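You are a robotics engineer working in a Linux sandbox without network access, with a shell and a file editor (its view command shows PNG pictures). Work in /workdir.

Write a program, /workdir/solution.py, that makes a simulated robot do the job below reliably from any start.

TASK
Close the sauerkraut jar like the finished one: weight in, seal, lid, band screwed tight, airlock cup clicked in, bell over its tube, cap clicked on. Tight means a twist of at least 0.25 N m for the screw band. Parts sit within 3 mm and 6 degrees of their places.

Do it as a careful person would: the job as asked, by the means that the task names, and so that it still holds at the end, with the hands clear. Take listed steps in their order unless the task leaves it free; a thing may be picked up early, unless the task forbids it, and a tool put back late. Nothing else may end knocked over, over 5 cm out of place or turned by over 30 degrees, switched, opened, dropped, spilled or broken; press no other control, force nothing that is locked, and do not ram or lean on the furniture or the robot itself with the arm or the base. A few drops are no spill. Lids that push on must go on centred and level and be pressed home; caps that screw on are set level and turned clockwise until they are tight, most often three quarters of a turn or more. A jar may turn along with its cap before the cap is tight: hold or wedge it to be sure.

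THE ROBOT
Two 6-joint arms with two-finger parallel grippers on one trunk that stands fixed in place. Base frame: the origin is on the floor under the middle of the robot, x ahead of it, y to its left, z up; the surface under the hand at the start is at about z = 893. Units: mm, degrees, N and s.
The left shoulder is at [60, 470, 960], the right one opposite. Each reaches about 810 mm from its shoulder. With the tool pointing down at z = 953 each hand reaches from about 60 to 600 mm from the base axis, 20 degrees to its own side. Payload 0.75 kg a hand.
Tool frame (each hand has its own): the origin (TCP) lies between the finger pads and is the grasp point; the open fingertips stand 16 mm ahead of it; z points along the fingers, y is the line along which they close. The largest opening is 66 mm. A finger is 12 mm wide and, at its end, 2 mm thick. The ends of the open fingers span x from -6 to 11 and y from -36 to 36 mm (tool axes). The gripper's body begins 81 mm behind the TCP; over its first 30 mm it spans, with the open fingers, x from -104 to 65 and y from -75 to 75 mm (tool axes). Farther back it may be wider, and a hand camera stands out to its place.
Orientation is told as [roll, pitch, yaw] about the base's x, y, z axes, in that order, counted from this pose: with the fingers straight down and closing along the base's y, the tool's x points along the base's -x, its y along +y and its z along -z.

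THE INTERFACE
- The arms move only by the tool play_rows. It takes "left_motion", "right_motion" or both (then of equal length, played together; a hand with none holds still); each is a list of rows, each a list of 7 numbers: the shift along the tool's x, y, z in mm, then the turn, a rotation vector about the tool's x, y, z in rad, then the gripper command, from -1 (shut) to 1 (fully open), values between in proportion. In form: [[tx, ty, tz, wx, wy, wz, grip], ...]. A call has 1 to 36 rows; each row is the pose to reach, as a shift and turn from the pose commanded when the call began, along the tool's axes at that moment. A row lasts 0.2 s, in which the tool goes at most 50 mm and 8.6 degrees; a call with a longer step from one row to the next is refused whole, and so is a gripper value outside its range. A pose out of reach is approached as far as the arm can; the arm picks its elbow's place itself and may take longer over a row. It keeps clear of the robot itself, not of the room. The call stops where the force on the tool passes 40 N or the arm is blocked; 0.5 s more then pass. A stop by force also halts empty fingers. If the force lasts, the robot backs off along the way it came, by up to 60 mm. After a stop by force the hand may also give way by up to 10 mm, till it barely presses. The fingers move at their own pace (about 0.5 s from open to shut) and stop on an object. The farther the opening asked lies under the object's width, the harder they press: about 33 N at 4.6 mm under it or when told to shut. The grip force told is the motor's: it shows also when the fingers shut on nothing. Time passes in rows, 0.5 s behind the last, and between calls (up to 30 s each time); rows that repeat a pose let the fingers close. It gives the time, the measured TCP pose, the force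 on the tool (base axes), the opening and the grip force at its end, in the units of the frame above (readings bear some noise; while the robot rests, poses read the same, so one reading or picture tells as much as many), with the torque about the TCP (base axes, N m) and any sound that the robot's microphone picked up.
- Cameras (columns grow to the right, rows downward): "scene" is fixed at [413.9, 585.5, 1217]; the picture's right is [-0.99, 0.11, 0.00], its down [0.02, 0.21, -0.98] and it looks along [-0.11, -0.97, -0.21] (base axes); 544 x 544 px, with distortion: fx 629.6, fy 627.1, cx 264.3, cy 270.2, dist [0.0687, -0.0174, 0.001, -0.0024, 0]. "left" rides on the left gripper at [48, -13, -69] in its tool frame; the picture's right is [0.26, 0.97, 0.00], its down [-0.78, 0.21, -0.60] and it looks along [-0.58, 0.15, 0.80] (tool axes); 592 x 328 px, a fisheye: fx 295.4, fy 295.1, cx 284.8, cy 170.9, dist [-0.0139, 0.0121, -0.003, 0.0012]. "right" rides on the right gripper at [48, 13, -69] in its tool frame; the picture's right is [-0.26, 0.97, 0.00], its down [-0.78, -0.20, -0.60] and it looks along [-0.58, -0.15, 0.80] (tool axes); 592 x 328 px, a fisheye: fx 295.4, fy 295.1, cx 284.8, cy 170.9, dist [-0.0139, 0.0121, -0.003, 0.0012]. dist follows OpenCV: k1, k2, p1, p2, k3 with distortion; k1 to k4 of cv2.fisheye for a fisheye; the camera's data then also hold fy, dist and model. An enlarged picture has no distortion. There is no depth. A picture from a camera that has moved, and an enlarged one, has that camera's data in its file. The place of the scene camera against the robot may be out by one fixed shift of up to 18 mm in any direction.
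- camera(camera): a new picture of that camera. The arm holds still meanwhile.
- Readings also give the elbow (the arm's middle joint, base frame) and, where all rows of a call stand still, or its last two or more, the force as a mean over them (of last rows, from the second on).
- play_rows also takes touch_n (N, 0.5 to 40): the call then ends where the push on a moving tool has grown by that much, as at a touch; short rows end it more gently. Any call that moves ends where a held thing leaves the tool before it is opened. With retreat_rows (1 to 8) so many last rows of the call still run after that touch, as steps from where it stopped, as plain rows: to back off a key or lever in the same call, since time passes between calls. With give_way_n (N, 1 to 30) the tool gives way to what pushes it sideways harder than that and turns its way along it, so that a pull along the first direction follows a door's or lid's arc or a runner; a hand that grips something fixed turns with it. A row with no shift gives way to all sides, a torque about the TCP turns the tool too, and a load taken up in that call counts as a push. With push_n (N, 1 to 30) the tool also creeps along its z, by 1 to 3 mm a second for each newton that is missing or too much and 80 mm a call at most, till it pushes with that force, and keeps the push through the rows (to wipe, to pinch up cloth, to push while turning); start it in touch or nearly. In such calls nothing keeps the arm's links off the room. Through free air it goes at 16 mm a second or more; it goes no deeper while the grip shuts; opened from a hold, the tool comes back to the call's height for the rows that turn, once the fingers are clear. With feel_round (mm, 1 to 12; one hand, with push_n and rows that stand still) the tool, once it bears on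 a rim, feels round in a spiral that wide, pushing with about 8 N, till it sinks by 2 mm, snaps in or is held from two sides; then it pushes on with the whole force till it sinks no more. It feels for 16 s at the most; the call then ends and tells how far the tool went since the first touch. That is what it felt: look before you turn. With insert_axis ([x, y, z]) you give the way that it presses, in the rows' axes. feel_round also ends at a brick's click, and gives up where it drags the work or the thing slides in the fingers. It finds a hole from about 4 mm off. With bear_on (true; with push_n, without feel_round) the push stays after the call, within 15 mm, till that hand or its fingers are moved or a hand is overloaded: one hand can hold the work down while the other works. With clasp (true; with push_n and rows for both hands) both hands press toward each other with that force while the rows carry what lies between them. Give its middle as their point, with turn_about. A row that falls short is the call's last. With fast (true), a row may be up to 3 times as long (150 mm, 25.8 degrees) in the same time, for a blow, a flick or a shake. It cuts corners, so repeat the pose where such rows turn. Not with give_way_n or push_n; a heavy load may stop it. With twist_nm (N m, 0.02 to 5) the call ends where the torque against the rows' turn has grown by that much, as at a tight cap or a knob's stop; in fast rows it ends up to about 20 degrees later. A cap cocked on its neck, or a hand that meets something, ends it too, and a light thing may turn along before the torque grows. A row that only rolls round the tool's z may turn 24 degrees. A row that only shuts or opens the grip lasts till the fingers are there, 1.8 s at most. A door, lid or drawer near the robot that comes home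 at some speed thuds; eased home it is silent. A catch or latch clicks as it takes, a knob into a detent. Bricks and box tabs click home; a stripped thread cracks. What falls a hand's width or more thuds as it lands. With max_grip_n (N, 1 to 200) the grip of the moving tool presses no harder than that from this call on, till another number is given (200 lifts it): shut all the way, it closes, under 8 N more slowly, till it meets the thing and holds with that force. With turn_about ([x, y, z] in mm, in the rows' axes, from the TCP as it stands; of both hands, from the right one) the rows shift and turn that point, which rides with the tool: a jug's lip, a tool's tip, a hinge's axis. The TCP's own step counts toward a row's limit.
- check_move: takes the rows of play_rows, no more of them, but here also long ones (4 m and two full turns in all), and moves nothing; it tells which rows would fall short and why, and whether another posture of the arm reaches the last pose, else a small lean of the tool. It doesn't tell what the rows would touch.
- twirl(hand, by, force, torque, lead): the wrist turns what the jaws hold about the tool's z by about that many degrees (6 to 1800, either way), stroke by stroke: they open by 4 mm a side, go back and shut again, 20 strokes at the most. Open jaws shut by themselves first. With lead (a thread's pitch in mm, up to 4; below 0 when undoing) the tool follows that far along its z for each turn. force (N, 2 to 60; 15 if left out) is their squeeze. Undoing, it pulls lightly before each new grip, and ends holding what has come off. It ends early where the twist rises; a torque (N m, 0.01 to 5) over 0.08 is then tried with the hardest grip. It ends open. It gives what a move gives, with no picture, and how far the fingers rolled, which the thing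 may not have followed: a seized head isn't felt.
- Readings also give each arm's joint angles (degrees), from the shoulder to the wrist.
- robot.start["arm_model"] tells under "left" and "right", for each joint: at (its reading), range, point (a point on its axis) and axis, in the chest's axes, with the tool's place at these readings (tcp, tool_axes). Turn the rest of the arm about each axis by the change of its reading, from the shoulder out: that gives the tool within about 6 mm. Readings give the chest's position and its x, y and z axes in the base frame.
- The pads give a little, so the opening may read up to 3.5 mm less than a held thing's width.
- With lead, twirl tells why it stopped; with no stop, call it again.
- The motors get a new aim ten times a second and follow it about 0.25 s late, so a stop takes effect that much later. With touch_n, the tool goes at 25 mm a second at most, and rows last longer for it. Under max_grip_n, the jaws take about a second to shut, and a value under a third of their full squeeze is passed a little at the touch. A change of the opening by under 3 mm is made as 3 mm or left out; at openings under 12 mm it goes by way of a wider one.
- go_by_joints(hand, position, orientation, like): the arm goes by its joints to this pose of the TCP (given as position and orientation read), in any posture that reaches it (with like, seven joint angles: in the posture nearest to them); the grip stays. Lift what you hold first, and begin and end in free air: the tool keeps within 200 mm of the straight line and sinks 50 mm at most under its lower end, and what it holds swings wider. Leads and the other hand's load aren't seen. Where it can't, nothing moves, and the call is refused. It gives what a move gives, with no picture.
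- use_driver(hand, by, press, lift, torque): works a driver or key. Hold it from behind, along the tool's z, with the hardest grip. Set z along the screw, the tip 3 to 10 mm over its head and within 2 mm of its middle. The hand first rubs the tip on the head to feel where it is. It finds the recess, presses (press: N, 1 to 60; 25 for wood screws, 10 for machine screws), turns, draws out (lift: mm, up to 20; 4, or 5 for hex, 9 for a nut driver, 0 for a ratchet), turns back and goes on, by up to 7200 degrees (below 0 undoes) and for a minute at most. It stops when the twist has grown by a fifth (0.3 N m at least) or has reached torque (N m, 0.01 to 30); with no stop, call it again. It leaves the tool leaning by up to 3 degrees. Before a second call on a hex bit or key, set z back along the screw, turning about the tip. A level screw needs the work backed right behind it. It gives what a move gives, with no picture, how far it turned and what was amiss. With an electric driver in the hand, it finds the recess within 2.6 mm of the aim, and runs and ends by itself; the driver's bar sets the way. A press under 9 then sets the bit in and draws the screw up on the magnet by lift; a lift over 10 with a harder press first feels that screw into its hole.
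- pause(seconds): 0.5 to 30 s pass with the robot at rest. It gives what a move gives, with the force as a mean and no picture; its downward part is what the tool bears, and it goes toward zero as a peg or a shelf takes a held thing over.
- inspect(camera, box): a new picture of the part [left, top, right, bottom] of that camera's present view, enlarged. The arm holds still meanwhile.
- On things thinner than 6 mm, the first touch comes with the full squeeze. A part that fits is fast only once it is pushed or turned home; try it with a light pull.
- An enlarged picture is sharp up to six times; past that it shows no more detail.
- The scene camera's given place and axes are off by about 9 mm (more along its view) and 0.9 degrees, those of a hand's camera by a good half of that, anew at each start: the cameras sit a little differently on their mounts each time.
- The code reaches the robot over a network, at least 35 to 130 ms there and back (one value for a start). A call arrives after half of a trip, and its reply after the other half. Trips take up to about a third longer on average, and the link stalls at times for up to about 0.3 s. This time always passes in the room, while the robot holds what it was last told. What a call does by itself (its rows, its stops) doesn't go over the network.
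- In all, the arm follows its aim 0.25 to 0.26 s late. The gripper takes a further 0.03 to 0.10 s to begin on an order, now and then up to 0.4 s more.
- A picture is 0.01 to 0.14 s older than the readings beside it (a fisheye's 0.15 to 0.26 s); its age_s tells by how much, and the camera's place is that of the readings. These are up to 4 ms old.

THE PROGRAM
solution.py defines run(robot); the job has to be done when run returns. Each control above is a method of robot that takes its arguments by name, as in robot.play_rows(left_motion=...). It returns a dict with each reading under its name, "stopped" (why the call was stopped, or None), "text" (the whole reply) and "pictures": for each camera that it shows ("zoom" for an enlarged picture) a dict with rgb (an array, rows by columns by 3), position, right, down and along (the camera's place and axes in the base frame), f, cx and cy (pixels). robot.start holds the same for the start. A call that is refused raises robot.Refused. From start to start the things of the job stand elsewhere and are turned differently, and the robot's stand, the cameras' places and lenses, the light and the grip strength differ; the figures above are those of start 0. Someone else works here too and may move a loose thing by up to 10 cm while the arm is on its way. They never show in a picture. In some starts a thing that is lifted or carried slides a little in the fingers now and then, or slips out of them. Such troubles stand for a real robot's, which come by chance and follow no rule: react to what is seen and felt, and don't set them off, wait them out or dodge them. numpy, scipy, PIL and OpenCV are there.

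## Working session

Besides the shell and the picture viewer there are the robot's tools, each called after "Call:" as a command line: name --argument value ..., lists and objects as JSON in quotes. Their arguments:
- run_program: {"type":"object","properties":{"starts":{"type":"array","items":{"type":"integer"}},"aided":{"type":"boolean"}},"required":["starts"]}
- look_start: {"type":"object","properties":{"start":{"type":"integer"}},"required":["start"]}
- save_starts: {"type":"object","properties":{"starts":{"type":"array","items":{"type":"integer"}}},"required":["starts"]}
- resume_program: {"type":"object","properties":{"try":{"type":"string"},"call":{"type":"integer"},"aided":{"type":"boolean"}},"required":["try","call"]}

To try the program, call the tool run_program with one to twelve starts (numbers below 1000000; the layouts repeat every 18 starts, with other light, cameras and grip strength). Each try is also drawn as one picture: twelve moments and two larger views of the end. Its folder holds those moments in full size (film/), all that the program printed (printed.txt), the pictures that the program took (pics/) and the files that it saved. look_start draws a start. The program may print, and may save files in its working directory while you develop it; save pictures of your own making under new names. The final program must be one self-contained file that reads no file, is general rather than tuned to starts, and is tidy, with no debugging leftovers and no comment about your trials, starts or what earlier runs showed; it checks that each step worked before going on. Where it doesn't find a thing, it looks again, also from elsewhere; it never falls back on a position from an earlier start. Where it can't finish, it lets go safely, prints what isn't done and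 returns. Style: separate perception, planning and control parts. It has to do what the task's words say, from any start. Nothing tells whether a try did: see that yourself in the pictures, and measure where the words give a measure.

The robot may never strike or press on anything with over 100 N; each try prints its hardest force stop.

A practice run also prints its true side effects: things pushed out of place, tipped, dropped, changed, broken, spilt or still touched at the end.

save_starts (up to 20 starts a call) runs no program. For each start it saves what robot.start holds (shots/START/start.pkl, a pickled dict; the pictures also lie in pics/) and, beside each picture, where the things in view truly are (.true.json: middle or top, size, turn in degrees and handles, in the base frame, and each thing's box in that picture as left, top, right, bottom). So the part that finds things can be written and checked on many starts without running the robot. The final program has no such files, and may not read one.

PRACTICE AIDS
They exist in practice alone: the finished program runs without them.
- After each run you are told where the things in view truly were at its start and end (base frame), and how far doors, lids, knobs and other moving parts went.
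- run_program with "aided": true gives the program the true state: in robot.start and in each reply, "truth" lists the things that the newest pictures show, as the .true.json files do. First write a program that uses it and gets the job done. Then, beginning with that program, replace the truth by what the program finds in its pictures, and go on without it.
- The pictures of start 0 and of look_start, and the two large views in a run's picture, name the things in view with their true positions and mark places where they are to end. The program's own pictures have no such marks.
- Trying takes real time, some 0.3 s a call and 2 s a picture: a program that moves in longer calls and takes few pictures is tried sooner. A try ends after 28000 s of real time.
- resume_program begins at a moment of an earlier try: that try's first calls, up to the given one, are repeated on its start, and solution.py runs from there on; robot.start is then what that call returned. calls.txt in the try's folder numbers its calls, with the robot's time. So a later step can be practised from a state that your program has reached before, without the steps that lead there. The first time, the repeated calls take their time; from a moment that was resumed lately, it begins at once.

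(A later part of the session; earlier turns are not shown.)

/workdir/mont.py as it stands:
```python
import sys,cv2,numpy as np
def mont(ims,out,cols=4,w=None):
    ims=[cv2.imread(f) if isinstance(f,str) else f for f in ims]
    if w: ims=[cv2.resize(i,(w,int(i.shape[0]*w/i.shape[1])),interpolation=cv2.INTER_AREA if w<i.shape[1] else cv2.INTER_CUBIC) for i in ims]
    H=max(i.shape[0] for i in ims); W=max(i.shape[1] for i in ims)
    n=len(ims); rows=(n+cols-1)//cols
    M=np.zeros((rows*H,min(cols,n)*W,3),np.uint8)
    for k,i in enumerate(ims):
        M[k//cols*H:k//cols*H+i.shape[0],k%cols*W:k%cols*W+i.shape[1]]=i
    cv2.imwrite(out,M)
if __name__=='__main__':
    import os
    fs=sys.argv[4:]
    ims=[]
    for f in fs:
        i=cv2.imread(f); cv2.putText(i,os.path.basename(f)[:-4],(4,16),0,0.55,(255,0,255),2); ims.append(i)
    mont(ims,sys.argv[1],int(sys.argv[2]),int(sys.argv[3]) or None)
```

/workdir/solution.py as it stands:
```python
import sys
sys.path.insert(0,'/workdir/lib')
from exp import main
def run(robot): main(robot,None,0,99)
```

```bash
cd /workdir; sed -n 330,700p src/c_perception.py
```

```text
def apart(a, b):
    """Whether two placings of a body differ by more than a picture's noise."""
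    return np.linalg.norm(a.base - b.base) > 1.5 or angle_between(a.axis, b.axis) > 3


def seated(name, fit, jar):
    """Whether a part, as seen, lies in its place on the jar, or will once it is pressed or screwed down."""
    offset, (aside, askew) = fit.base - jar.point(RESTS[name]), SEAT_PLAY[name]
    return fit.good(0.55) and fit.tilt() < askew and np.hypot(*offset[:2]) < aside and -9 < offset[2] < 1 + askew / 2


def presence(view, body, others):
    """How much of a body's silhouette has the body's colours; it tends to one where little of it is in sight."""
    pixels = np.mgrid[:view.size[0]:4, :view.size[1]:4].T.reshape(-1, 2)
    rays, eye = view.rays(pixels), view.pose.p
    colours = body.colours_seen(eye, rays)
    colours[nearest(others, eye, rays) < body.depth(eye[None], rays, clear=True)] = ""
    likeness = [view.likeness(colour)[tuple(pixels[colours == colour].T[::-1])] for colour in set(colours) - {"", "white", "glass"}]
    return float((np.concatenate([[], *likeness]).sum() + 30) / (sum(map(len, likeness)) + 30))


def plan_view(views, images, cells, height, blank):
    """The mean of these images over the views, on a level plane; it tends to blank where few views show a cell."""
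    points, total, count = np.dstack([cells, np.full(cells.shape[:2], height)]), 0.5 * blank, 0.5
    for view, image in zip(views, images):
        total, count = total + view.read(image * view.shown, points), count + view.read(view.shown, points)
    return (total / count).astype(np.float32)


def contrast(image, inner, outer):
    """For each pixel, the image's mean under one mask less its mean under another."""
    return cv2.filter2D(image, -1, (inner / inner.sum() - outer / outer.sum()).astype(np.float32))


def likely_places(views, name, cells, table):
    """Where a thing may stand on the table, going by patches of its colour; the likeliest place first."""
    colour, height, radius = PATCHES[name]
    share = plan_view(views, [view.likeness(colour) for view in views], cells, table + height, 0.0)
    bare = plan_view(views, [view.likeness("table") for view in views], cells, table + height, 0.5)
    gap = np.hypot(*np.mgrid[-16:17, -16:17]) * (cells[1, 0, 0] - cells[0, 0, 0])
    round_it = (gap > 1.2 * radius + 8) & (gap < 1.2 * radius + 22)
    score = contrast(share, gap < radius, round_it) * cv2.filter2D(bare, -1, round_it / round_it.sum())
    peaks = (score == ndimage.maximum_filter(score, 11)) & (score > 0.1)
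    return [np.r_[place, table + height] for place in cells[peaks][np.argsort(-score[peaks])]]


def find_waffle_iron(views, cells, table):
    """The waffle iron as blocks, or None. It is as pale as the table, so it is found by its dark handle."""
    cells = ndimage.zoom(cells, (2, 2, 1), order=1)
    values = [view.smooth.max(-1) for view in views]
    values = [np.minimum(value / np.percentile(value[view.shown], 80), 0.7) for view, value in zip(views, values)]
    light = plan_view(views, values, cells, table + HANDLE_HEIGHT, 0.5)
    best, grid = (0.1, None), (cells[1, 0, 0] - cells[0, 0, 0]) * np.mgrid[-28:29, -28:29].transpose(1, 2, 0)
    for heading in range(0, 360, 2):
        gap = np.linalg.norm((grid @ spin(UP, heading)[:2, :2])[:, :, None] - HANDLE_LINE, axis=-1).min(-1)
        score = contrast(light, (gap > 10) & (gap < 16), gap < 5)
        at = np.unravel_index(np.argmax(score), score.shape)
        if score[at] > best[0]:
            best = (score[at], Pose((*cells[at], table), spin(UP, heading)))
    trace("iron", best[0], best[1] and best[1].p, best[1] and heading_of(best[1].R[:, 0]))
    return best[1] and Blocks(best[1], WAFFLE_IRON)


def map_table(views, cells, heights, table, known):
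    """Which cells over the table are filled by things other than the known ones.

    A cell is free where the bare table is seen through it, and whatever fills a cell stands on the table."""
    iron = find_waffle_iron(views, cells, table)
    points = np.stack(np.broadcast_arrays(cells[..., :1], cells[..., 1:], table + heights), -1)
    bare, coloured = np.zeros((2, *points.shape[:3]), np.float32)
    for view in views:
        shown = view.shown & ~view.covered([*known, iron] if iron else known, 2)
        votes = shown * (view.likeness("table") - view.likeness("coloured"))
        votes = view.read(votes, points.reshape(len(points), -1, 3)).reshape(bare.shape)
        bare, coloured = bare + (votes > 0.5), coloured + (votes < -0.5)
    tally = np.cumsum(np.where((coloured >= 2) & (bare <= 0.2 * coloured), 1, -1), axis=2)
    tall = ndimage.grey_opening(np.where(tally.max(2) > 0, np.argmax(tally, axis=2) + 1, 0), size=5)
    filled = np.arange(len(heights)) < ndimage.grey_dilation(tall, size=3)[..., None]
    return filled | (iron.contains(points) if iron else False)


def fit_mount(shots, mount):
    """Where a hand's camera sits, from (view, opening) pairs of its fingertips; also the share of edges found."""
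    counts = (14, 1, 5, 14)
    runs = np.diff(FINGER_OUTLINE, axis=0)
    line = np.concatenate([corner + run * ((np.arange(n) + 0.5) / n)[:, None]
                           for corner, run, n in zip(FINGER_OUTLINE, runs, counts)])
    tangents = np.concatenate(both_fingers(np.repeat(runs, counts, axis=0), 0))
    sides = np.repeat([1, -1], len(line))[:, None]

    def outline(view, opening, pose):
        view.pose = pose
        points = np.concatenate(both_fingers(line, opening))
        pixels = view.project(points)
        along = unit(view.project(points + 0.01 * tangents) - pixels)
        return points, pixels, np.c_[-along[:, 1], along[:, 0]] * sides

    def darker_inside(view, pixels, normals, distance):
        inner, outer = (np.log(view.sample(view.smooth, pixels + k * normals).max(-1) + 20) for k in (-distance, distance))
        return np.clip(outer - inner, -0.6, 0.6) * view.inside(pixels, distance)

    shifts = np.mgrid[-18:18.1:1.5, -18:18.1:1.5, -15:16:3].reshape(3, -1).T
    score = 0
    for view, opening in shots:
        points, _, normals = outline(view, opening, mount)
        score = score + darker_inside(view, view.project(points - shifts[:, None]), normals, 8).mean(1)
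    pose, prior = mount.shifted(shifts[np.argmax(score)]), np.diag(np.r_[6, 6, 6, np.radians([0.4, 0.4, 0.4])] ** -2)
    for reach in (14, 10, 6, 4, 3, 3):
        rows = []
        for view, opening in shots:
            points, pixels, normals = outline(view, opening, pose)
            offsets, trust, lines = edge_peaks(view, pixels, normals, reach)
            offsets, trust = likeliest(offsets, trust * np.clip(darker_inside(view, lines, normals[:, None], 3) / 0.4, 0, 1))
            rates = offset_rates(view, points, normals)
            rows.append((-np.c_[rates, np.cross(points - pose.p, rates)], offsets, trust))
        rates, offsets, trust = (np.concatenate(part) for part in zip(*rows))
        change, _ = robust_step(rates, offsets, trust, reach, prior, np.r_[mount.p - pose.p, turn_of(mount.R @ pose.R.T)])
        pose = Pose(pose.p + change[:3], turn(change[3:]) @ pose.R)
    return pose, float(np.mean((trust > 0.4) & (np.abs(offsets) < 1.5)))


class Camera:
    """A hand's camera: its lens, its place on the tool, and the errors of the arm that carries it."""

    def __init__(self, start, hand, kinematics):
        self.lens, self.kinematics = start["pictures"][hand], kinematics
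        self.size = np.array(np.shape(self.lens["rgb"])[1::-1])
        self.nominal = read_pose(start, hand).inverse() @ camera_pose(self.lens)
        self.fitted = self.nominal
        self.errors = np.zeros(9)
        self.casts, self.mount_support = [], 0.0

    @property
    def offsets(self):
        """What each joint's reading lacks (degrees)."""
        return self.errors[:6]

    @property
    def mount(self):
        return self.fitted.turned(turn(np.radians(self.errors[6:])), FINGERTIPS)

    def white(self):
        return np.median(self.casts, axis=0) if self.casts else 1.0

    def pixels(self, tool, points):
        """Where points fall in the fisheye picture."""
        lens = self.lens
        return fisheye_pixels((tool @ self.mount).local(points), lens["f"], (lens["cx"], lens["cy"]), lens["dist"])

    def box(self, tool, points):
        """A square of the picture, clear of its far sides, that holds as much of these points as it can."""
        pixels = self.pixels(tool, points)
        low = np.array([self.size[0] / 2 - 0.72 * self.size[1], 0])
        first, last = (np.clip(p, low, self.size - low) for p in (pixels.min(0) - 4, pixels.max(0) + 4))
        side = int(np.clip(np.max(last - first), 64, self.size[1]))
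        corner = np.clip((first + last - side) / 2, low, self.size - low - side).astype(int)
        return [*corner.tolist(), *(corner + side).tolist()]

    def share_in_sight(self, tool, points, hiders):
        """The share of these points that are well inside the picture with nothing in front of them."""
        off_centre, eye = np.abs(self.pixels(tool, points) - self.size / 2), (tool @ self.mount).p
        clear = nearest(hiders, eye, unit(points - eye), clear=True) > np.linalg.norm(points - eye, axis=1)
        return float(np.mean(clear & np.all(off_centre < np.array([0.65, 0.46]) * self.size[1], axis=1)))

    def view(self, picture, opening, load, kind=View):
        view = kind(picture, None, self.white())
        view.angles = self.kinematics.solve(camera_pose(picture) @ self.nominal.inverse())[0]
        view.camera, view.opening, view.load = self, opening, load
        return self.locate(view)

    def locate(self, view):
        """Give a view the pose that follows from the present calibration."""
        view.tool = self.kinematics.pose(view.angles + self.offsets)
        view.pose, view.fingers = view.tool @ self.mount, Blocks(view.tool, both_fingers(FINGER_BLOCK, view.opening))
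        return view


class Calibration:
    """Estimates the arms' errors, the table's height and the places of upright things from all sightings of them."""
    ERROR_SD = np.array([1.0, 0.8, 0.8, 2.0, 2.0, 2.0, 0.3, 0.3, 0.3])

    def __init__(self, cameras, table):
        self.cameras, self.first_table, self.table = cameras, table, table
        self.marks, self.heights, self.sightings = [], [], []

    def new_mark(self, point, height, height_sd):
        """A fixed point of a thing, at about this height over the table."""
        self.marks.append(np.array(point, float))
        self.heights.append((height, height_sd))
        return len(self.marks) - 1

    def add(self, mark, view, fit, upright=True):
        R, distance = view.pose.R, np.linalg.norm(fit.pivot() - view.pose.p)
        cov = R.T @ (2 * fit.cov[:3, :3]) @ R + (0.5 ** 2 + (0.003 * distance) ** 2) * np.eye(3)
        point = view.pose.local(fit.pivot())
        cov += 0.008 ** 2 * np.outer(point, point)
        tilt = 2 * np.trace(fit.cov[3:, 3:]) + np.radians(0.4) ** 2 if upright else 1e6
        self.sightings.append((view.camera, view.angles, mark, point, R.T @ fit.axis, cov, tilt))

    def solve(self, rounds=1):
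        first = 9 * len(self.cameras) + 1
        for _ in range(rounds):
            size = first + 3 * len(self.marks)
            prior = np.r_[np.tile(self.ERROR_SD, len(self.cameras)), 4.0, np.full(size - first, 100.0)] ** -2.0
            matrix, pull = np.diag(prior), np.zeros(size)
            pull[:first] = prior[:first] * np.r_[-np.ravel([c.errors for c in self.cameras]), self.first_table - self.table]
            for k, (mark, (height, sd)) in enumerate(zip(self.marks, self.heights)):
                at, rate = [first - 1, first + 3 * k + 2], np.array([-1.0, 1.0])
                matrix[np.ix_(at, at)] += np.outer(rate, rate) / sd ** 2
                pull[at] -= rate * (mark[2] - self.table - height) / sd ** 2
            for camera, angles, mark, point, axis, cov, tilt in self.sightings:
                points, axes, tool = camera.kinematics.chain(angles + camera.offsets)
                pose = tool @ camera.mount
                point, axis = pose.apply(point), pose.R @ axis
                spins, pivots = np.radians(np.r_[axes, tool.R.T]), np.r_[points, [tool.apply(FINGERTIPS)] * 3]
                rates = np.c_[np.r_[np.cross(spins, point - pivots).T, np.cross(spins, axis).T[:2]], -np.eye(5, 3)]
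                miss, weight = np.r_[point - self.marks[mark], axis[:2]], np.eye(5) / tilt
                weight[:3, :3] = np.linalg.inv(pose.R @ cov @ pose.R.T)
                weight /= 1 + miss @ weight @ miss / 12
                at = np.r_[9 * self.cameras.index(camera) + np.arange(9), first + 3 * mark + np.arange(3)]
                matrix[np.ix_(at, at)] += rates.T @ weight @ rates
                pull[at] -= rates.T @ weight @ miss
            change = np.linalg.solve(matrix, pull)
            for k, camera in enumerate(self.cameras):
                camera.errors += change[9 * k:9 * k + 9]
            self.table += change[first - 1]
            for mark, shift in zip(self.marks, change[first:].reshape(-1, 3)):
                mark += shift


class Scene:
    """Where the things are, kept up to date from the hands' pictures."""

    def __init__(self, cameras, table):
        self.calibration = Calibration(cameras, table)
        self.shapes, self.bodies, self.marks, self.fitted = dict(SHAPES), {}, {}, {}

    @property
    def table(self):
        return self.calibration.table

    def forget(self, name):
        self.marks.pop(name, None)
        return self.bodies.pop(name, None)

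    def jar_shapes(self, without=None):
        """The jar with the parts that are on it. Those that lie loose inside are no guide to its place."""
        return SHAPES["jar"] + [SHAPES[part][0].raised(foot) for part, foot in self.fitted.items()
                                if part not in ("weight", "bell", without)]

    def add_to_jar(self, name, height):
        """From now on a part counts as a piece of the jar, with its foot at this height."""
        self.forget(name)
        self.fitted[name] = height
        self.reshape_jar()

    def take_from_jar(self, name):
        if self.fitted.pop(name, None):
            self.reshape_jar()

    def reshape_jar(self):
        self.shapes["jar"] = self.jar_shapes()
        self.bodies["jar"] = Body(self.shapes["jar"], self.forget("jar").base)

    def perched(self, body):
        """Whether a loose part lies high over the table, that is, on the jar."""
        return body.base[2] > self.table + 60

    def leeway(self, camera):
        """How far (mm) off a thing may appear to a camera, going by how well its arm is known so far."""
        return max(10.0, 40.0 - 4 * sum(sighting[0] is camera for sighting in self.calibration.sightings))

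    def hiders(self, view, name, near):
        """What may hide a thing at a place from a view."""
        eye, things = view.pose.p, [view.fingers] + ([view.load.carried(view.tool).opaque()] if view.load else [])
        for other, body in self.bodies.items():
            aside = np.linalg.norm(np.cross(body.middle() - eye, unit(near.middle() - eye)))
            if other != name and aside < body.radius + near.radius + (body.height + near.height) / 2 + 10:
                things.append(Body(self.jar_shapes(name), body.base) if other == "jar" else body)
        return things

    def in_sight(self, view, name, body):
        """Whether a wide view shows a body near its middle, with nothing known in front of it."""
        pixel, ray = view.project(body.pivot()), body.pivot() - view.pose.p
        return bool(view.inside(pixel, 18) and abs(pixel[0] - view.size[0] / 2) < 0.62 * view.size[1]
                    and nearest(self.hiders(view, name, body), view.pose.p, unit(ray)[None])[0] > np.linalg.norm(ray) < 520)

    def candidates(self, views, name, cells):
        """The likely places of a thing that are not taken by another."""
        return [place for place in likely_places(views, name, cells, self.table)
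                if all(np.linalg.norm((place - body.middle())[:2]) > body.radius + 8 for body in self.bodies.values())]

    def measure(self, view, name, guess, spread):
        """Fit a thing that is within spread (mm) of a guess."""
        others, scales = self.hiders(view, name, guess), (1,) if name == "cup" else (0.88, 0.94, 1, 1.06, 1.13)
        starts = [guess] + ([acquire(view, guess, others, spread, scales)[1]] if spread > 3 else [])
        doubt = Doubt((spread, spread, 1.5), (1, 1, 8)) if guess.lies() else Doubt(spread, 1.5 if name == "jar" else 4)
        fit = max((best_fit(view, guess, doubt, others, start, thorough=name == "cup") for start in starts),
                  key=lambda entry: entry.score)
        show(view, fit, others, name)
        return fit

    def find_on_jar(self, view, name, jar):
        """Fit a part that should lie in its place on the jar, but may have come to rest higher or askew."""
        seat = jar.point(self.fitted.get(name, RESTS[name]))
        fit = self.measure(view, name, Body(SUNK_BELL if name == "bell" else SHAPES[name], seat), 3)
        if not fit.good(0.6):
            raised = Body(SHAPES[name], seat + 5 * UP)
            guesses = [raised] + [raised.turned(spin(level(heading), tilt)) for tilt in (14, 28) for heading in range(0, 360, 45)]
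            others = self.hiders(view, name, raised)
            fit = max(fit, find_among(view, guesses, Doubt(12, 12), others, 25), key=lambda entry: entry.score)
            show(view, fit, others, "askew " + name)
        sight = unit(fit.base - view.pose.p)
        fit.base += sight * np.clip((seat - fit.base)[:2] @ sight[:2] / (sight[:2] @ sight[:2] + 0.1), -3, 3)
        return fit

    def identify(self, view, name, place):
        """Fit a thing that may rest on the table near a place, standing or, if it is the cup, lying."""
        shapes, leeway = self.shapes[name], self.leeway(view.camera)
        guesses = [Body(shapes, (*place[:2], self.table)).upper_part()]
        if name == "cup":
            lying = [Body(shapes, place - 38 * level(heading), level(heading)) for heading in range(0, 360, 10)]
            found = [acquire(view, guess, self.hiders(view, name, guess), 25, (1,)) for guess in lying]
            best = int(np.argmax([match for match, _ in found]))
            guesses = [found[k % 36][1] for k in (best, best + 18)]
            guesses = [Body(shapes, guess.base + (place[2] - guess.base[2]) * UP, guess.axis) for guess in guesses]
        return max((self.measure(view, name, guess, leeway + 8) for guess in guesses), key=lambda fit: fit.score)

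    def on_table(self, view, fit):
        """Whether a fit is good and has its thing resting on the table."""
        lowest = fit.middle()[2] - fit.radius if fit.lies() else fit.base[2]
        return fit.good(0.5 if fit.lies() else 0.6) and abs(lowest - self.table) < self.leeway(view.camera)

    def record(self, name, view, fit):
        """Take in a sighting. A thing on the table serves as a landmark; once it has been moved, as a new one."""
        if self.perched(fit):
            self.bodies[name] = Body(self.shapes[name], fit.base, fit.axis)
            return
        body = Body(self.shapes[name], fit.base, fit.axis).placed(fit.pivot(), fit.axis * (1, 1, 0) if fit.lies() else UP)
        if name not in self.marks or np.linalg.norm(self.bodies[name].pivot() - fit.pivot()) > 1.2 * self.leeway(view.camera) - 6:
            height = body.radius if body.lies() else (body.pivot() - body.base)[2]
            self.marks[name] = self.calibration.new_mark(fit.pivot(), height, 1.0 if name == "jar" else 0.3)
        self.bodies[name] = body
        self.calibration.add(self.marks[name], view, fit, not body.lies())
        self.calibration.solve(2)
        for other, mark in self.marks.items():
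            self.bodies[other] = self.bodies[other].placed(self.calibration.marks[mark], self.bodies[other].axis)

    def local(self, body, view, fit):
        """A body as it lies for the arm in the posture of this view, which counts most nearby."""
        before = view.pose
        pivot = (view.camera.locate(view).pose @ before.inverse()).apply(fit.pivot())
        gain = np.linalg.inv(1.05 * np.eye(3) + 2 * fit.cov[:3, :3])
        return body.placed(body.pivot() + gain @ (pivot - body.pivot()), body.axis)
```

```bash
cd /workdir; cat build.py dev.sh; python3 build.py x; wc -l solution.py; python3 -m pyflakes solution.py 2>/dev/null | head; grep -n "trace\|show(" solution.py | head
```

```text
import glob,sys,ast
s=''.join(open(f).read() for f in sorted(glob.glob('/workdir/src/*.py')))
open('/workdir/lib/prog.py','w').write(s)
if len(sys.argv)>1:
    L=s.split('\n'); drop=set()
    for n in ast.walk(ast.parse(s)):
        if isinstance(n,ast.Expr) and isinstance(n.value,ast.Call) and getattr(n.value.func,'id','') in('trace','show'): drop|=set(range(n.lineno-1,n.end_lineno))
        if isinstance(n,ast.FunctionDef) and n.name in('trace','show'): drop|=set(range(n.lineno-1,n.end_lineno+2))
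    s='\n'.join(l for i,l in enumerate(L) if i not in drop); compile(s,'s','exec')
    open('/workdir/solution.py','w').write(s)
#!/bin/bash
# dev.sh [ckpath first last] | dev.sh - first last
cd /workdir; python3 build.py
if [ -z "$1" ] || [ "$1" = "-" ]; then ck=None; else ck="'$1'"; fi
cat > solution.py <<EOT
import sys
sys.path.insert(0,'/workdir/lib')
from exp import main
def run(robot): main(robot,$ck,${2:-0},${3:-99})
EOT
2285 solution.py
929:        tilt = 2 * np.trace(fit.cov[3:, 3:]) + np.radians(0.4) ** 2 if upright else 1e6
```

Call:
run_program --starts '[19]'

```text
start 19: the program ran to its end; ended at 715 s after 461 calls; force stops 0; side effects: none; picture: runs/041_start19/film.png
truly, at the start (base frame, mm): sauerkraut jar middle [412.0, -3.0, 955.0], turned 83.0 degrees; pickle weight middle [330.0, 132.0, 906.0], turned -16.0 degrees; jar seal middle [308.0, 40.0, 898.0], turned 1.0 degrees; airlock lid middle [342.0, -183.0, 904.0], turned -178.0 degrees; airlock bell middle [506.0, -183.0, 908.0], turned -15.0 degrees; screw band middle [438.0, 106.0, 902.0], turned 167.0 degrees; airlock cup middle [544.0, 17.0, 910.0], turned -14.0 degrees; dust cap middle [401.0, -82.0, 899.0], turned -171.0 degrees; waffle iron lid middle [470.0, -349.0, 982.0], turned to -0.0 degrees (shut 0.0, open 100.0); airlock stand middle [532.0, 110.0, 903.0], turned 180.0 degrees; waffle iron dial middle [528.0, -263.0, 929.0], turned to 0.0 degrees (shut 0.0, open 90.0); waffle iron middle [470.0, -366.0, 929.0], turned 180.0 degrees; finished kraut jar middle [620.0, -30.0, 992.0], turned -135.0 degrees; batter jug middle [634.0, -159.0, 943.0], turned 110.0 degrees
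truly, at the end (base frame, mm): sauerkraut jar middle [356.0, 68.0, 955.0], turned 91.0 degrees; pickle weight middle [357.0, 68.0, 996.0], turned 18.0 degrees; jar seal middle [356.0, 67.0, 1016.0], turned -4.0 degrees; airlock lid middle [356.0, 68.0, 1026.0], turned -135.0 degrees; airlock bell middle [356.0, 67.0, 1061.0], turned 81.0 degrees; screw band middle [356.0, 68.0, 1016.0], turned -5.0 degrees; airlock cup middle [356.0, 68.0, 1055.0], turned 161.0 degrees; dust cap middle [356.0, 68.0, 1084.0], turned -113.0 degrees; waffle iron lid middle [470.0, -349.0, 982.0], turned to -0.0 degrees (shut 0.0, open 100.0); waffle iron middle [470.0, -366.0, 929.0], turned 180.0 degrees; waffle iron dial middle [528.0, -263.0, 929.0], turned to 0.0 degrees (shut 0.0, open 90.0)
truly, parts that move: waffle iron lid turns from 0 (shut) to 100 (open) degrees: -0 at the start, -0 to -0 on the way, -0 at the end; waffle iron dial turns from 0 (shut) to 90 (open) degrees: 0 at the start, 0 to 0 on the way, 0 at the end; top baking drawer slides from 0 (shut) to 392 (open) mm: 0 at the start, 0 to 0 on the way, 0 at the end; vacuum pump knob slides from 0 (shut) to 26 (open) mm: -0 at the start, -0 to -0 on the way, -0 at the end; vacuum canister lid turns from 0 (shut) to 102 (open) degrees: -0 at the start, -0 to -0 on the way, -0 at the end; vacuum release button slides from 0 (shut) to 3 (open) mm: -0 at the start, -0 to -0 on the way, -0 at the end; coffee mill crank turns from 0 (shut) to 360 (open) degrees: -0 at the start, -0 to -0 on the way, -0 at the end
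band screwed tight: the band did not go straight down
The jar is closed.
```

```bash
cd /workdir; ./dev.sh; grep -n "cup" runs/040_start22/out.txt | cut -c1-220 | head -40; ls runs/040_start22/ov | grep cup; echo; grep -n "cup\|grip \|caught" runs/040_start25/out.txt | cut -c1-220 | head -70; ls runs/040_start25/ov | grep cup
```

```text
49:[91] examine left cup [572.5  182.5  911.82] [527.7  166.01 911.72] [ 0.93  0.36 -0.  ] 0.82 0.68 101
59:[91]   ERR cup [2.99 2.71 1.82] [ 0.93  0.36 -0.  ] tilt 90
161:[308] PRINT cup clicked in: there is no way to take the cup
162:[308] PRINT cup clicked in: there is no way to take the cup
163:[308] PRINT cup clicked in: there is no way to take the cup
164:[308] PRINT cup clicked in: there is no way to take the cup
165:[308] PRINT cup clicked in: there is no way to take the cup
166:[308] PRINT cup clicked in: there is no way to take the cup
167:[308] PRINT cup clicked in: there is no way to take the cup
168:[308] PRINT cup clicked in: there is no way to take the cup
169:[310] UNDONE ['cup clicked in', 'bell over the tube', 'cap clicked on']
091_cup.jpg

47:[89] examine left cup [312.5  297.5  909.29] [349.57 350.01 909.35] [ 0.02 -1.   -0.01] 0.73 0.68 126
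57:[89]   ERR cup [-184.88   65.46   -0.72] [ 0.02 -1.   -0.  ] tilt 90
64:[102] grip 0.8 13.4 21.5
81:[137] grip 0.56 7.7 24.1
107:[190] grip 0.69 19.8 18.4
124:[224] grip 0.52 60.8 22.6
151:[305] grasp cup 1.5 left 24.0
152:[310] aim cup [8.51 0.85 1.45] tilt 0.7 sup 0.46 0.55 160 [0.11 0.07 0.34]
153:[312] aim cup [-0.52  0.16  3.04] tilt 0.88 sup 0.35 0.46 186 [0.09 0.08 0.27]
154:[313] aim cup [10.36 29.51  0.55] tilt 1.31 sup 0.52 0.64 83 [0.24 0.16 0.63]
155:[313] PRINT cup clicked in: the cup has been moved
156:[313] grasp cup 2.23 left 24.0
157:[316] aim cup [-3.73 -0.04  0.63] tilt 3.28 sup 0.47 0.5 159 [0.12 0.08 0.37]
158:[318] aim cup [ 1.43  2.33 -0.15] tilt 2.42 sup 0.41 0.47 176 [0.12 0.08 0.3 ]
159:[319] aim cup [ 1.59  2.47 -0.27] tilt 3.2 sup 0.44 0.49 103 [0.24 0.18 0.6 ]
160:[320] presence cup 0.98
161:[325] grip 0.32 0.0 0.0
162:[328] PRINT cup clicked in: the fingers did not get hold of the cup
163:[328] grasp cup 1.5 left 24.0
164:[331] aim cup [-0.89  2.53 -0.52] tilt 1.96 sup 0.42 0.46 156 [0.12 0.09 0.4 ]
165:[332] aim cup [14.07 32.03  0.77] tilt 2.36 sup 0.72 0.6 69 [0.29 0.23 0.75]
166:[332] PRINT cup clicked in: the cup has been moved
167:[332] grasp cup 4.3 left 36.76
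168:[335] aim cup [ 2.05  1.96 -0.44] tilt 0.59 sup 0.52 0.58 168 [0.13 0.11 0.35]
169:[337] aim cup [ 1.48  2.96 -2.65] tilt 1.62 sup 0.76 0.68 223 [0.09 0.05 0.23]
170:[342] grip 0.62 0.6 0.0
171:[345] PRINT cup clicked in: the fingers did not get hold of the cup
172:[345] grasp cup 4.57 left 36.76
173:[348] aim cup [-1.28  1.6  -0.83] tilt 0.29 sup 0.67 0.6 167 [0.12 0.11 0.34]
174:[350] aim cup [ 2.24  2.94 -0.28] tilt 1.26 sup 0.72 0.66 225 [0.1  0.05 0.21]
175:[355] grip 0.5 0.0 0.1
176:[358] PRINT cup clicked in: the fingers did not get hold of the cup
177:[358] grasp cup 4.58 left 36.76
178:[361] aim cup [ 0.24  0.15 -1.79] tilt 0.74 sup 0.52 0.57 163 [0.16 0.13 0.45]
179:[363] aim cup [ 1.44  1.43 -3.51] tilt 1.57 sup 0.78 0.71 227 [0.09 0.05 0.22]
180:[369] grip 0.33 0.0 0.1
181:[372] PRINT cup clicked in: the fingers did not get hold of the cup
182:[372] grasp cup 4.63 left 36.76
183:[375] aim cup [1.64 1.88 0.34] tilt 0.72 sup 0.49 0.58 165 [0.12 0.12 0.32]
184:[377] aim cup [-1.18  1.84 -4.04] tilt 1.49 sup 0.79 0.65 228 [0.09 0.05 0.24]
185:[383] grip 0.64 1.0 0.0
186:[386] PRINT cup clicked in: the fingers did not get hold of the cup
187:[386] grasp cup 4.47 left 36.76
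188:[389] aim cup [-2.18  0.03 -0.57] tilt 0.34 sup 0.6 0.6 167 [0.14 0.12 0.41]
189:[391] aim cup [-1.04  2.5  -2.11] tilt 1.47 sup 0.79 0.71 224 [0.09 0.05 0.23]
190:[400] grip 0.79 0.0 0.0
191:[403] PRINT cup clicked in: the fingers did not get hold of the cup
192:[404] UNDONE ['cup clicked in', 'bell over the tube', 'cap clicked on']
089_cup.jpg
310_cup.jpg
312_cup.jpg
313_cup.jpg
316_cup.jpg
318_cup.jpg
319_cup.jpg
331_cup.jpg
332_cup.jpg
335_cup.jpg
337_cup.jpg
348_cup.jpg
350_cup.jpg
361_cup.jpg
363_cup.jpg
375_cup.jpg
377_cup.jpg
389_cup.jpg
391_cup.jpg
```

```bash
cd /workdir; cat lib/exp.py; cat lib/truth.py; cat t_plan.py
```

```text
import prog
from truth import *
from rec import Rec
import os,traceback,time
def overlay(view,b,others=(),label=''):
    im=view.rgb[...,::-1].copy(); o=Outline(view,b,others)
    if len(o.points):
        off,tr=find_edges(view,o,3)
        for p,bd,f,t in zip(o.pixels,o.border,off,tr):
            c=((0,255,0) if bd else (255,255,0)) if abs(f)<1.5 and t>0.2 else (255,0,255)
            cv2.circle(im,(int(p[0]*16),int(p[1]*16)),24,c,-1,cv2.LINE_AA,4)
    cv2.putText(im,label,(4,30),0,1,(0,0,0),5);cv2.putText(im,label,(4,30),0,1,(255,255,255),2); return im
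def hook(R):
    def trace(*a):
        if a[0]=='nudge': print(len(R.log)-1+R.base,*np.round(a[1:],3),file=open('nudges.txt','a'))
        elif a[0]!='caught': R.p(*a)
        elif not isinstance(a[1],Trouble): R.p(traceback.format_exc())
    prog.trace=trace; os.makedirs('ov',exist_ok=True)
    def show(view,b,others,label):
        n=len(R.log)-1+R.base
        cv2.imwrite('ov/%03d_%s.jpg'%(n,label.replace(' ','_')),overlay(view,b,others,'%d %s %.2f'%(n,label,b.support)),[1,80])
    prog.show=show
def truths(R,J,final=False):
    R.p('TIME',J.arms[0].reply['time_s'],J.arms[1].reply['time_s'],'wall',time.time()-R.t0,'cpu',time.process_time(),'table',J.scene.table)
    if 'sauerkraut jar' not in R.truth: return
    for m,t in R.truth.items():
        n=NAMES.get(m)
        if n in J.bodies and (R.first or n=='jar'):
            b=J.bodies[n]; R.p('  ERR',n,(b.point(t['size'][2]/2)-t['centre']),b.axis,'tilt',t['tilt'])
    R.first=False
    tr(R,*(list(J.scene.fitted)[-1:] if not final else J.scene.fitted))
def checkpoint(R,J,tag):
    J.link.robot=None
    pickle.dump((J,len(R.log)-1+R.base,R.truth),open(f'ck_{tag}.pkl','wb'))
    J.link.robot=R
    R.p('CHECKPOINT',tag,len(R.log)-1+R.base)
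def restore(robot,path):
    R=Rec(robot); J,R.base,R.truth=pickle.load(open('/workdir/runs/'+path,'rb')); hook(R); R.first=False
    J.link.robot=R
    for a in J.arms:
        old=a.pose; a.send([a.command]); g=old.gap(a.pose); R.p('restore gap',a.hand,g)
        if g[0]>4 or g[1]>2: a.command=a.kinematics.pose(a.angles-a.camera.offsets+a.slack.lead(np.zeros(6)))
    return R,J
def tr(R,*names):
    inv={v:k for k,v in NAMES.items()}; j=R.truth['sauerkraut jar']
    for n in names:
        t=R.truth.get(inv[n])
        if t: R.p('  TRUE',n,np.array(t['centre'][:2])-(j['centre'][:2] if n!='jar' else 0.),'z',np.array(t['foot_top_z'])-893,'tilt',t['tilt'],'yaw',t['yaw'])
def odd(r): return [l for l in r['text'].split('\n') if not l.startswith(('left','right','chest','time_s'))]
def main(robot,ck=None,first=0,last=99):
    if ck: R,J=restore(robot,ck)
    else: R=Rec(robot); hook(R); J=Job(R)
    prog.print=lambda *a:R.p('PRINT',*a)
    try:
        undone=[]
        for k,step in list(enumerate(J.steps()))[first:last]:
            if not J.persist(*step): undone=[t for t,*_ in J.steps()[k:]]; break
            checkpoint(R,J,k+1); truths(R,J)
        J.clear_away(); R.p('UNDONE',undone); print('undone',undone); truths(R,J,True)
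    except Exception:
        R.p(traceback.format_exc()); print(traceback.format_exc()[-600:])
    R.save()
from prog import *
import json,glob,pickle
NAMES={"pickle weight":'weight',"jar seal":'seal',"airlock lid":'lid',"screw band":'band',"airlock cup":'cup',"airlock bell":'bell',"dust cap":'cap',"sauerkraut jar":'jar',"airlock stand":'stand',"finished kraut jar":'finished jar'}
def true_body(t):
    n=NAMES[t['name']]; ax=UP
    if t['tilt']>45: ax=level(t['yaw']+(-90 if t.get('flip') else 90))
    return Body(SHAPES[n],np.array(t['centre'])-ax*t['size'][2]/2,ax)
def layout(s):
    T={}
    for f in glob.glob(f'/workdir/shots/{s%18}/pics/*.true.json'):
        for t in json.load(open(f))['things']: T[t['name']]=t
    T['airlock cup']['flip']=s%18 in(0,2,4,5,7,10,11,17)
    st=T['airlock stand']; R=spin(UP,st['yaw']-180); c=np.array(st['centre'])*(1,1,0)
    def add(n,d,size,top): T[n]=dict(name=n,centre=list(c+R@np.array([*d,930.])),size=size,yaw=st['yaw'],foot_top_z=[893,893+top],tilt=0)
    for n in list(T):
        if 'waffle' in n: del T[n]
    if 'batter jug' not in T: add('batter jug',(102,-269),[112,145,1],100)
    return T
def true_filled(T):
    st=T['airlock stand']; R=spin(UP,st['yaw']-180); c=np.array([*st['centre'][:2],893.]); g=Space.CELLS
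    P=np.stack(np.broadcast_arrays(g[...,:1],g[...,1:],893+Space.HEIGHTS),-1)
    r=np.linalg.norm(g-(c+R@(102,-269,0))[:2],axis=2)
    return (Space.HEIGHTS<np.where(r<62,150-r*.7,0)[...,None])|Blocks(Pose(c+R@(-62,-340,0),R@spin(UP,90)),WAFFLE_IRON).contains(P)
def true_job(s):
    class Rb: start=pickle.load(open(f'/workdir/shots/{s%18}/start.pkl','rb'))
    J=Job(Rb); T=layout(s); J.bodies.update({NAMES[n]:true_body(t) for n,t in T.items() if n in NAMES}); J.space.set_map(true_filled(T)); return J
import sys,time; sys.path.insert(0,'lib')
from truth import *
def d(c,g,b):
    p=g.pose(b); return '%s%.0f/l%.0f%s'%(g.arm.hand[0].upper(),c,angle_between(p.R[:,2],-UP),'' if p.R[2,0]<.01 else 'f')
for s in map(int,sys.argv[1:]):
    J=true_job(s); sp=J.space; out=[]; t=time.time()
    for n in SEATS:
        b=J.bodies[n]; G=plan_grasps(sp,J.arms,n,True); o=n+':'+(d(*G[0],b) if G else '-')
        if not G or G[0][0]>32:
            Q=plan_stagings(sp,J.arms,n); o+='[%s]'%(d(*Q[0][:2],b)+' w%.0f'%Q[0][1].hold.width if Q else 'NONE')
        out.append(o); J.scene.add_to_jar(n,RESTS[n])
        if n=='band':
            P=plan_screwing(sp,J.arms)
            if P: c,tu,ho,there,(a,a2,h)=P[0]; out.append('SCREW:%s%.0f mv%.0f l%.0f h%.0f'%(tu.hand[0].upper(),c,np.linalg.norm(there.base-J.bodies['jar'].base),angle_between(a[:,2],-UP),h)); J.bodies['jar']=there
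            else: out.append('SCREW:NONE')
        if n=='cup': P=plan_pressing(sp,J.arms); out.append('press l%.0f'%angle_between(P[0][2][:,2],-UP) if P else 'press NONE')
    print(s,*out,'%.0fs'%(time.time()-t),flush=True)
```

```bash
cd /workdir; python3 mont.py v/a.png 3 500 runs/040_start25/ov/089_cup.jpg runs/040_start25/ov/310_cup.jpg runs/040_start25/ov/337_cup.jpg; sed -n 1,60p runs/040_start25/out.txt | cut -c1-200; ls runs/040_start25; ls runs/040_start25/pics | head -100 | tr '\n' ' '
```

```text
[9] mount left [ 0.71 -5.08 -3.52] 0.94
[10] sight left seal [365.86 119.29 895.5 ] 0.97 0.95 146 True
[11] sight left cap [424.62  18.79 897.97] 0.8 0.86 95 True
[12] sight left bell [518.74 220.76 882.12] 0.34 0.26 45 False
[13] sight left lid [262.39 198.55 913.68] 0.15 0.18 65 False
[14] sight left stand [528.88 210.05 889.92] 0.93 0.92 73 True
[15] sight left jar [472.39 112.56 892.96] 0.81 0.83 86 True
[18] sight left band [ 645.96 -155.68  916.31] 0.12 0.13 216 False
[19] sight left band [597.09 -57.89 901.12] 0.13 0.13 246 False
[20] sight left bell [591.84  11.66 816.92] 0.47 0.38 79 False
[21] sight left bell [591.83  16.76 823.33] 0.43 0.34 82 False
[22] sight left lid [ 484.21 -149.73  900.26] 0.07 0.17 86 False
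[25] sight left weight [643.85 175.5  891.59] 0.9 0.89 113 True
[26] sight left seal [363.65 131.76 892.74] 1.0 0.99 180 True
[27] sight left band [438.01 213.42 892.02] 0.78 0.79 251 True
[28] sight left jar [469.7  112.99 893.16] 0.8 0.79 179 True
[29] sight left finished jar [615.54  74.94 894.14] 0.67 0.58 135 True
[32] sight left weight [641.66 178.14 892.36] 0.88 0.88 84 True
[33] sight left band [437.39 214.14 892.39] 0.88 0.91 264 True
[36] sight left weight [640.37 173.33 890.74] 0.79 0.82 93 True
[37] sight left seal [363.12 132.91 894.82] 0.99 0.99 143 True
[38] sight left band [438.9  214.64 892.71] 0.88 0.92 170 True
[39] sight left bell [315.21 213.55 892.46] 0.86 0.87 93 True
[42] sight left seal [362.97 132.48 894.49] 1.0 0.96 240 True
[43] sight left cap [421.02  27.1  897.59] 0.87 0.89 104 True
[44] sight left band [438.56 215.   892.93] 0.86 0.9 209 True
[45] sight left bell [314.66 213.95 892.87] 0.65 0.76 117 True
[46] sight left lid [332.77  16.43 895.25] 0.97 0.97 138 True
[47] sight left jar [469.3  115.8  894.95] 0.81 0.78 201 True
[50] sight left cap [420.4   25.91 898.37] 0.83 0.87 123 True
[51] sight left jar [469.98 114.14 894.49] 0.82 0.79 162 True
[60] mount right [ 3.52 -5.05 -4.38] 0.85
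[61] sight right cap [409.33   9.6  894.01] 0.79 0.82 89 True
[62] sight right band [423.01 214.17 893.89] 0.8 0.75 106 True
[63] sight right lid [332.55  12.72 896.18] 0.96 0.92 118 True
[64] sight right jar [471.16 115.75 892.86] 0.79 0.71 122 True
[67] sight right cap [427.3   22.05 895.82] 0.83 0.86 97 True
[76] sight right seal [361.86 134.21 893.18] 0.99 0.98 166 True
[77] sight right cap [422.55  22.8  895.52] 0.79 0.86 97 True
[78] sight right lid [333.57  13.67 894.48] 1.0 0.93 132 True
[79] sight right jar [471.2  114.91 892.91] 0.8 0.7 168 True
[82] sight right seal [363.27 132.36 892.57] 1.0 0.98 208 True
[83] sight right cap [422.69  23.31 895.75] 0.77 0.86 128 True
[84] sight right band [438.98 217.53 890.7 ] 0.89 0.91 227 True
[85] sight right bell [315.14 218.69 887.82] 1.0 0.99 59 True
[86] sight right jar [472.46 115.26 892.83] 0.76 0.72 203 True
[89] examine left cup [312.5  297.5  909.29] [349.57 350.01 909.35] [ 0.02 -1.   -0.01] 0.73 0.68 126
[89] iron 0.26 [ 471.35 -126.03  892.28] 90.0
[89] CHECKPOINT 1 89
[89] TIME 101.2 95.7 wall 155.59 cpu 31.93 table 892.28
[89]   ERR jar [-2.52  5.37 -0.4 ] [0. 0. 1.] tilt 0
[89]   ERR weight [-3.37  7.15 -0.75] [0. 0. 1.] tilt 0
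[89]   ERR seal [-2.32  4.37 -0.74] [0. 0. 1.] tilt 0
[89]   ERR lid [-0.92  3.48 -0.7 ] [0. 0. 1.] tilt 0
[89]   ERR bell [-4.45  4.03 -0.24] [0. 0. 1.] tilt 0
[89]   ERR band [-4.36  4.97 -0.26] [0. 0. 1.] tilt 0
[89]   ERR cup [-184.88   65.46   -0.72] [ 0.02 -1.   -0.  ] tilt 90
[89]   ERR cap [-2.18  4.48 -0.6 ] [0. 0. 1.] tilt 0
[89]   ERR stand [-4.06  5.45 -0.23] [0. 0. 1.] tilt 0
[89]   ERR finished jar [-2.52  7.46 -1.21] [0. 0. 1.] tilt 0
calls.txt
ck_1.pkl
ck_2.pkl
ck_3.pkl
ck_4.pkl
ck_5.pkl
film
film.png
log.pkl
nudges.txt
out.txt
ov
pics
printed.txt
solution.py
000_left.json 000_left.png 000_right.json 000_right.png 000_scene.json 000_scene.png 004_left.json 004_left.png 006_zoom.json 006_zoom.png 008_zoom.json 008_zoom.png 010_zoom.json 010_zoom.png 011_zoom.json 011_zoom.png 012_zoom.json 012_zoom.png 014_zoom.json 014_zoom.png 015_zoom.json 015_zoom.png 016_zoom.json 016_zoom.png 017_zoom.json 017_zoom.png 020_left.json 020_left.png 021_zoom.json 021_zoom.png 022_zoom.json 022_zoom.png 023_zoom.json 023_zoom.png 024_zoom.json 024_zoom.png 025_zoom.json 025_zoom.png 028_left.json 028_left.png 029_zoom.json 029_zoom.png 030_zoom.json 030_zoom.png 031_zoom.json 031_zoom.png 032_zoom.json 032_zoom.png 033_zoom.json 033_zoom.png 036_left.json 036_left.png 037_zoom.json 037_zoom.png 038_zoom.json 038_zoom.png 041_left.json 041_left.png 042_zoom.json 042_zoom.png 043_zoom.json 043_zoom.png 044_zoom.json 044_zoom.png 045_zoom.json 045_zoom.png 047_left.json 047_left.png 048_zoom.json 048_zoom.png 049_zoom.json 049_zoom.png 050_zoom.json 050_zoom.png 052_zoom.json 052_zoom.png 053_zoom.json 053_zoom.png 054_zoom.json 054_zoom.png 056_left.json 056_left.png 057_zoom.json 057_zoom.png 058_zoom.json 058_zoom.png 063_right.json 063_right.png 065_zoom.json 065_zoom.png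 067_zoom.json 067_zoom.png 069_zoom.json 069_zoom.png 070_zoom.json 070_zoom.png 071_zoom.json 071_zoom.png 073_zoom.json 073_zoom.png 
```

View /workdir/v/a.png

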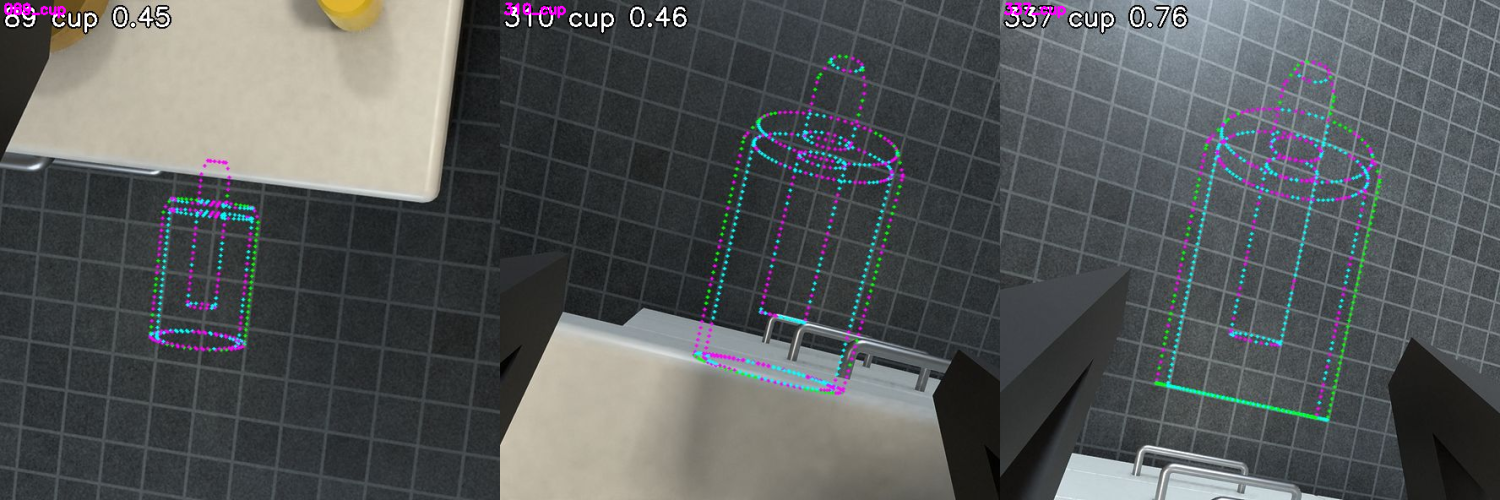

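```bash
cd /workdir; cat lib/logs.py lib/rec.py; cat t_cup.py; ls runs | tr '\n' ' '; du -sh runs; df -h . | tail -1
```

```text
from exp import *
def pic(L,i):
    p=dict(list(L[i][2]['pictures'].values())[0]); p['rgb']=cv2.imdecode(p['jpg'],1); return p
def log(run):
    return pickle.load(open(glob.glob('/workdir/runs/'+run+'*')[0]+'/log.pkl','rb'))
import pickle,time,numpy as np,cv2
class Rec:
    """dev wrapper: logs calls"""
    def __init__(s,robot):
        s.r=robot; s.start=robot.start; s.Refused=robot.Refused; s.log=[('start',{},robot.start)]; s.truth={}; s.base=0; s.f=open('out.txt','w'); s.note(robot.start); s.t0=time.time(); s.first=True
    def note(s,r):
        for t in r.get('truth',[]) or []: s.truth[t['name']]=t
    def __getattr__(s,name):
        if name.startswith('__'): raise AttributeError(name)
        def f(**kw):
            t=time.time(); r=getattr(s.r,name)(**kw); r['wall']=(t,time.time()); s.note(r)
            q=dict(r)
            if q.get('pictures'): q['pictures']={k:{**p,'rgb':None,'jpg':cv2.imencode('.jpg',np.asarray(p['rgb'],np.uint8),[1,97,cv2.IMWRITE_JPEG_SAMPLING_FACTOR,cv2.IMWRITE_JPEG_SAMPLING_FACTOR_444])[1]} for k,p in q['pictures'].items()}
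            s.log.append((name,kw,q))
            o=[l for l in r['text'].split('\n') if l.startswith(('heard',))]
            if o or r['stopped']: s.p('EVENT',name,o,r['stopped'])
            return r
        return f
    def p(s,*a):
        print(f'[{len(s.log)-1+s.base}]',*[np.round(x,2) if isinstance(x,(np.ndarray,float,np.floating)) else x for x in a],file=s.f,flush=True)
    def save(s): pickle.dump(s.log,open('log.pkl','wb'))
np.set_printoptions(suppress=True,linewidth=170)
import sys; sys.path.insert(0,'lib')
from exp import *
from mont import mont
J,_,_,_=pickle.load(open('runs/018_start3/ck_staged.pkl','rb')); cam=J.arms[0].camera
def view(run,n,w):
    r=pickle.load(open(f'runs/{run}/log.pkl','rb'))[n-257][2]; t=[t for t in r['truth'] if t['name']=='airlock cup'][0]; return cam.view(r['pictures']['zoom'],w),true_body(t)
D=[view('017_start3',268,48),view('017_start3',270,48),view('018_start3',267,24),view('018_start3',269,24),view('018_start3',287,24)]
full=SHAPES['cup']; outer=[Shape([(0,0),(3.5,0),(5,4),(5,15.2),(17,15.2),(17,65),(0,65)],'ice',clear=True)]
opaque=[Shape(outer[0].corners,'ice')]
rng=np.random.default_rng(0)
import prog
def fe(view, outline, reach):
    offsets, trust, lines = edge_peaks(view, outline.pixels, outline.normals, reach)
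    c=.035*np.sqrt(trust/(1-trust+1e-9)); trust=c*c/(c*c+H*H)
    inner, outer = (view.sample(view.likeness('ice'), lines + k * outline.normals[:, None]) for k in (-3, 3))
    trust*=np.where(outline.border[:,None],(F+(1-F)*inner)*(1-.6*outer),.6*(F+(1-F)*np.maximum(inner,outer)))
    return likeliest(offsets,trust)
prog.find_edges=fe
for H,F in((.035,.6),(.018,.6),(.018,1),(.01,.6)):
  for v,T in D:
    E=[]
    for k in range(8):
        ax=spin(UP,rng.normal()*3)@T.axis; g=Body(full,T.middle()+rng.normal(size=3)*(2,2,1)-32.5*ax,ax)
        f=refine(v,g,Doubt((4,4,1.5),(.7,.7,6)),[v.fingers],reaches=(24,20,16,12,8,6,4,3,3)); E.append(np.r_[f.middle()-T.middle(),heading_of(f.axis)-heading_of(T.axis),f.support,f.score])
    E=np.array(E); print(H,F,np.median(E,0).round(2),E.std(0)[:4].round(1),E[np.argmax(E[:,5])].round(2))
002_start1 003_start3 004_start2 004_start3 005_start3 006_start0 007_start0 007_start14 007_start4 008_start4 009_start2 009_start6 010_start23 011_start23 012_start3 013_start3 014_start3 015_start3 016_start3 017_start3 018_start3 019_start3 020_start3 021_start3 022_start0 022_start15 022_start17 022_start2 022_start6 022_start7 023_start1 024_start1 025_start1 026_start1 027_start1 028_start1 029_start1 030_start1 031_start0 031_start10 031_start3 031_start5 031_start8 031_start9 032_start10 033_start10 034_start10 035_start10 036_start10 037_start10 038_start10 038_start3 038_start8 038_start9 040_start20 040_start22 040_start24 040_start25 040_start29 040_start35 041_start19 5.3G	runs
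/dev/vda        252G  7.5G   74G  10% /
```

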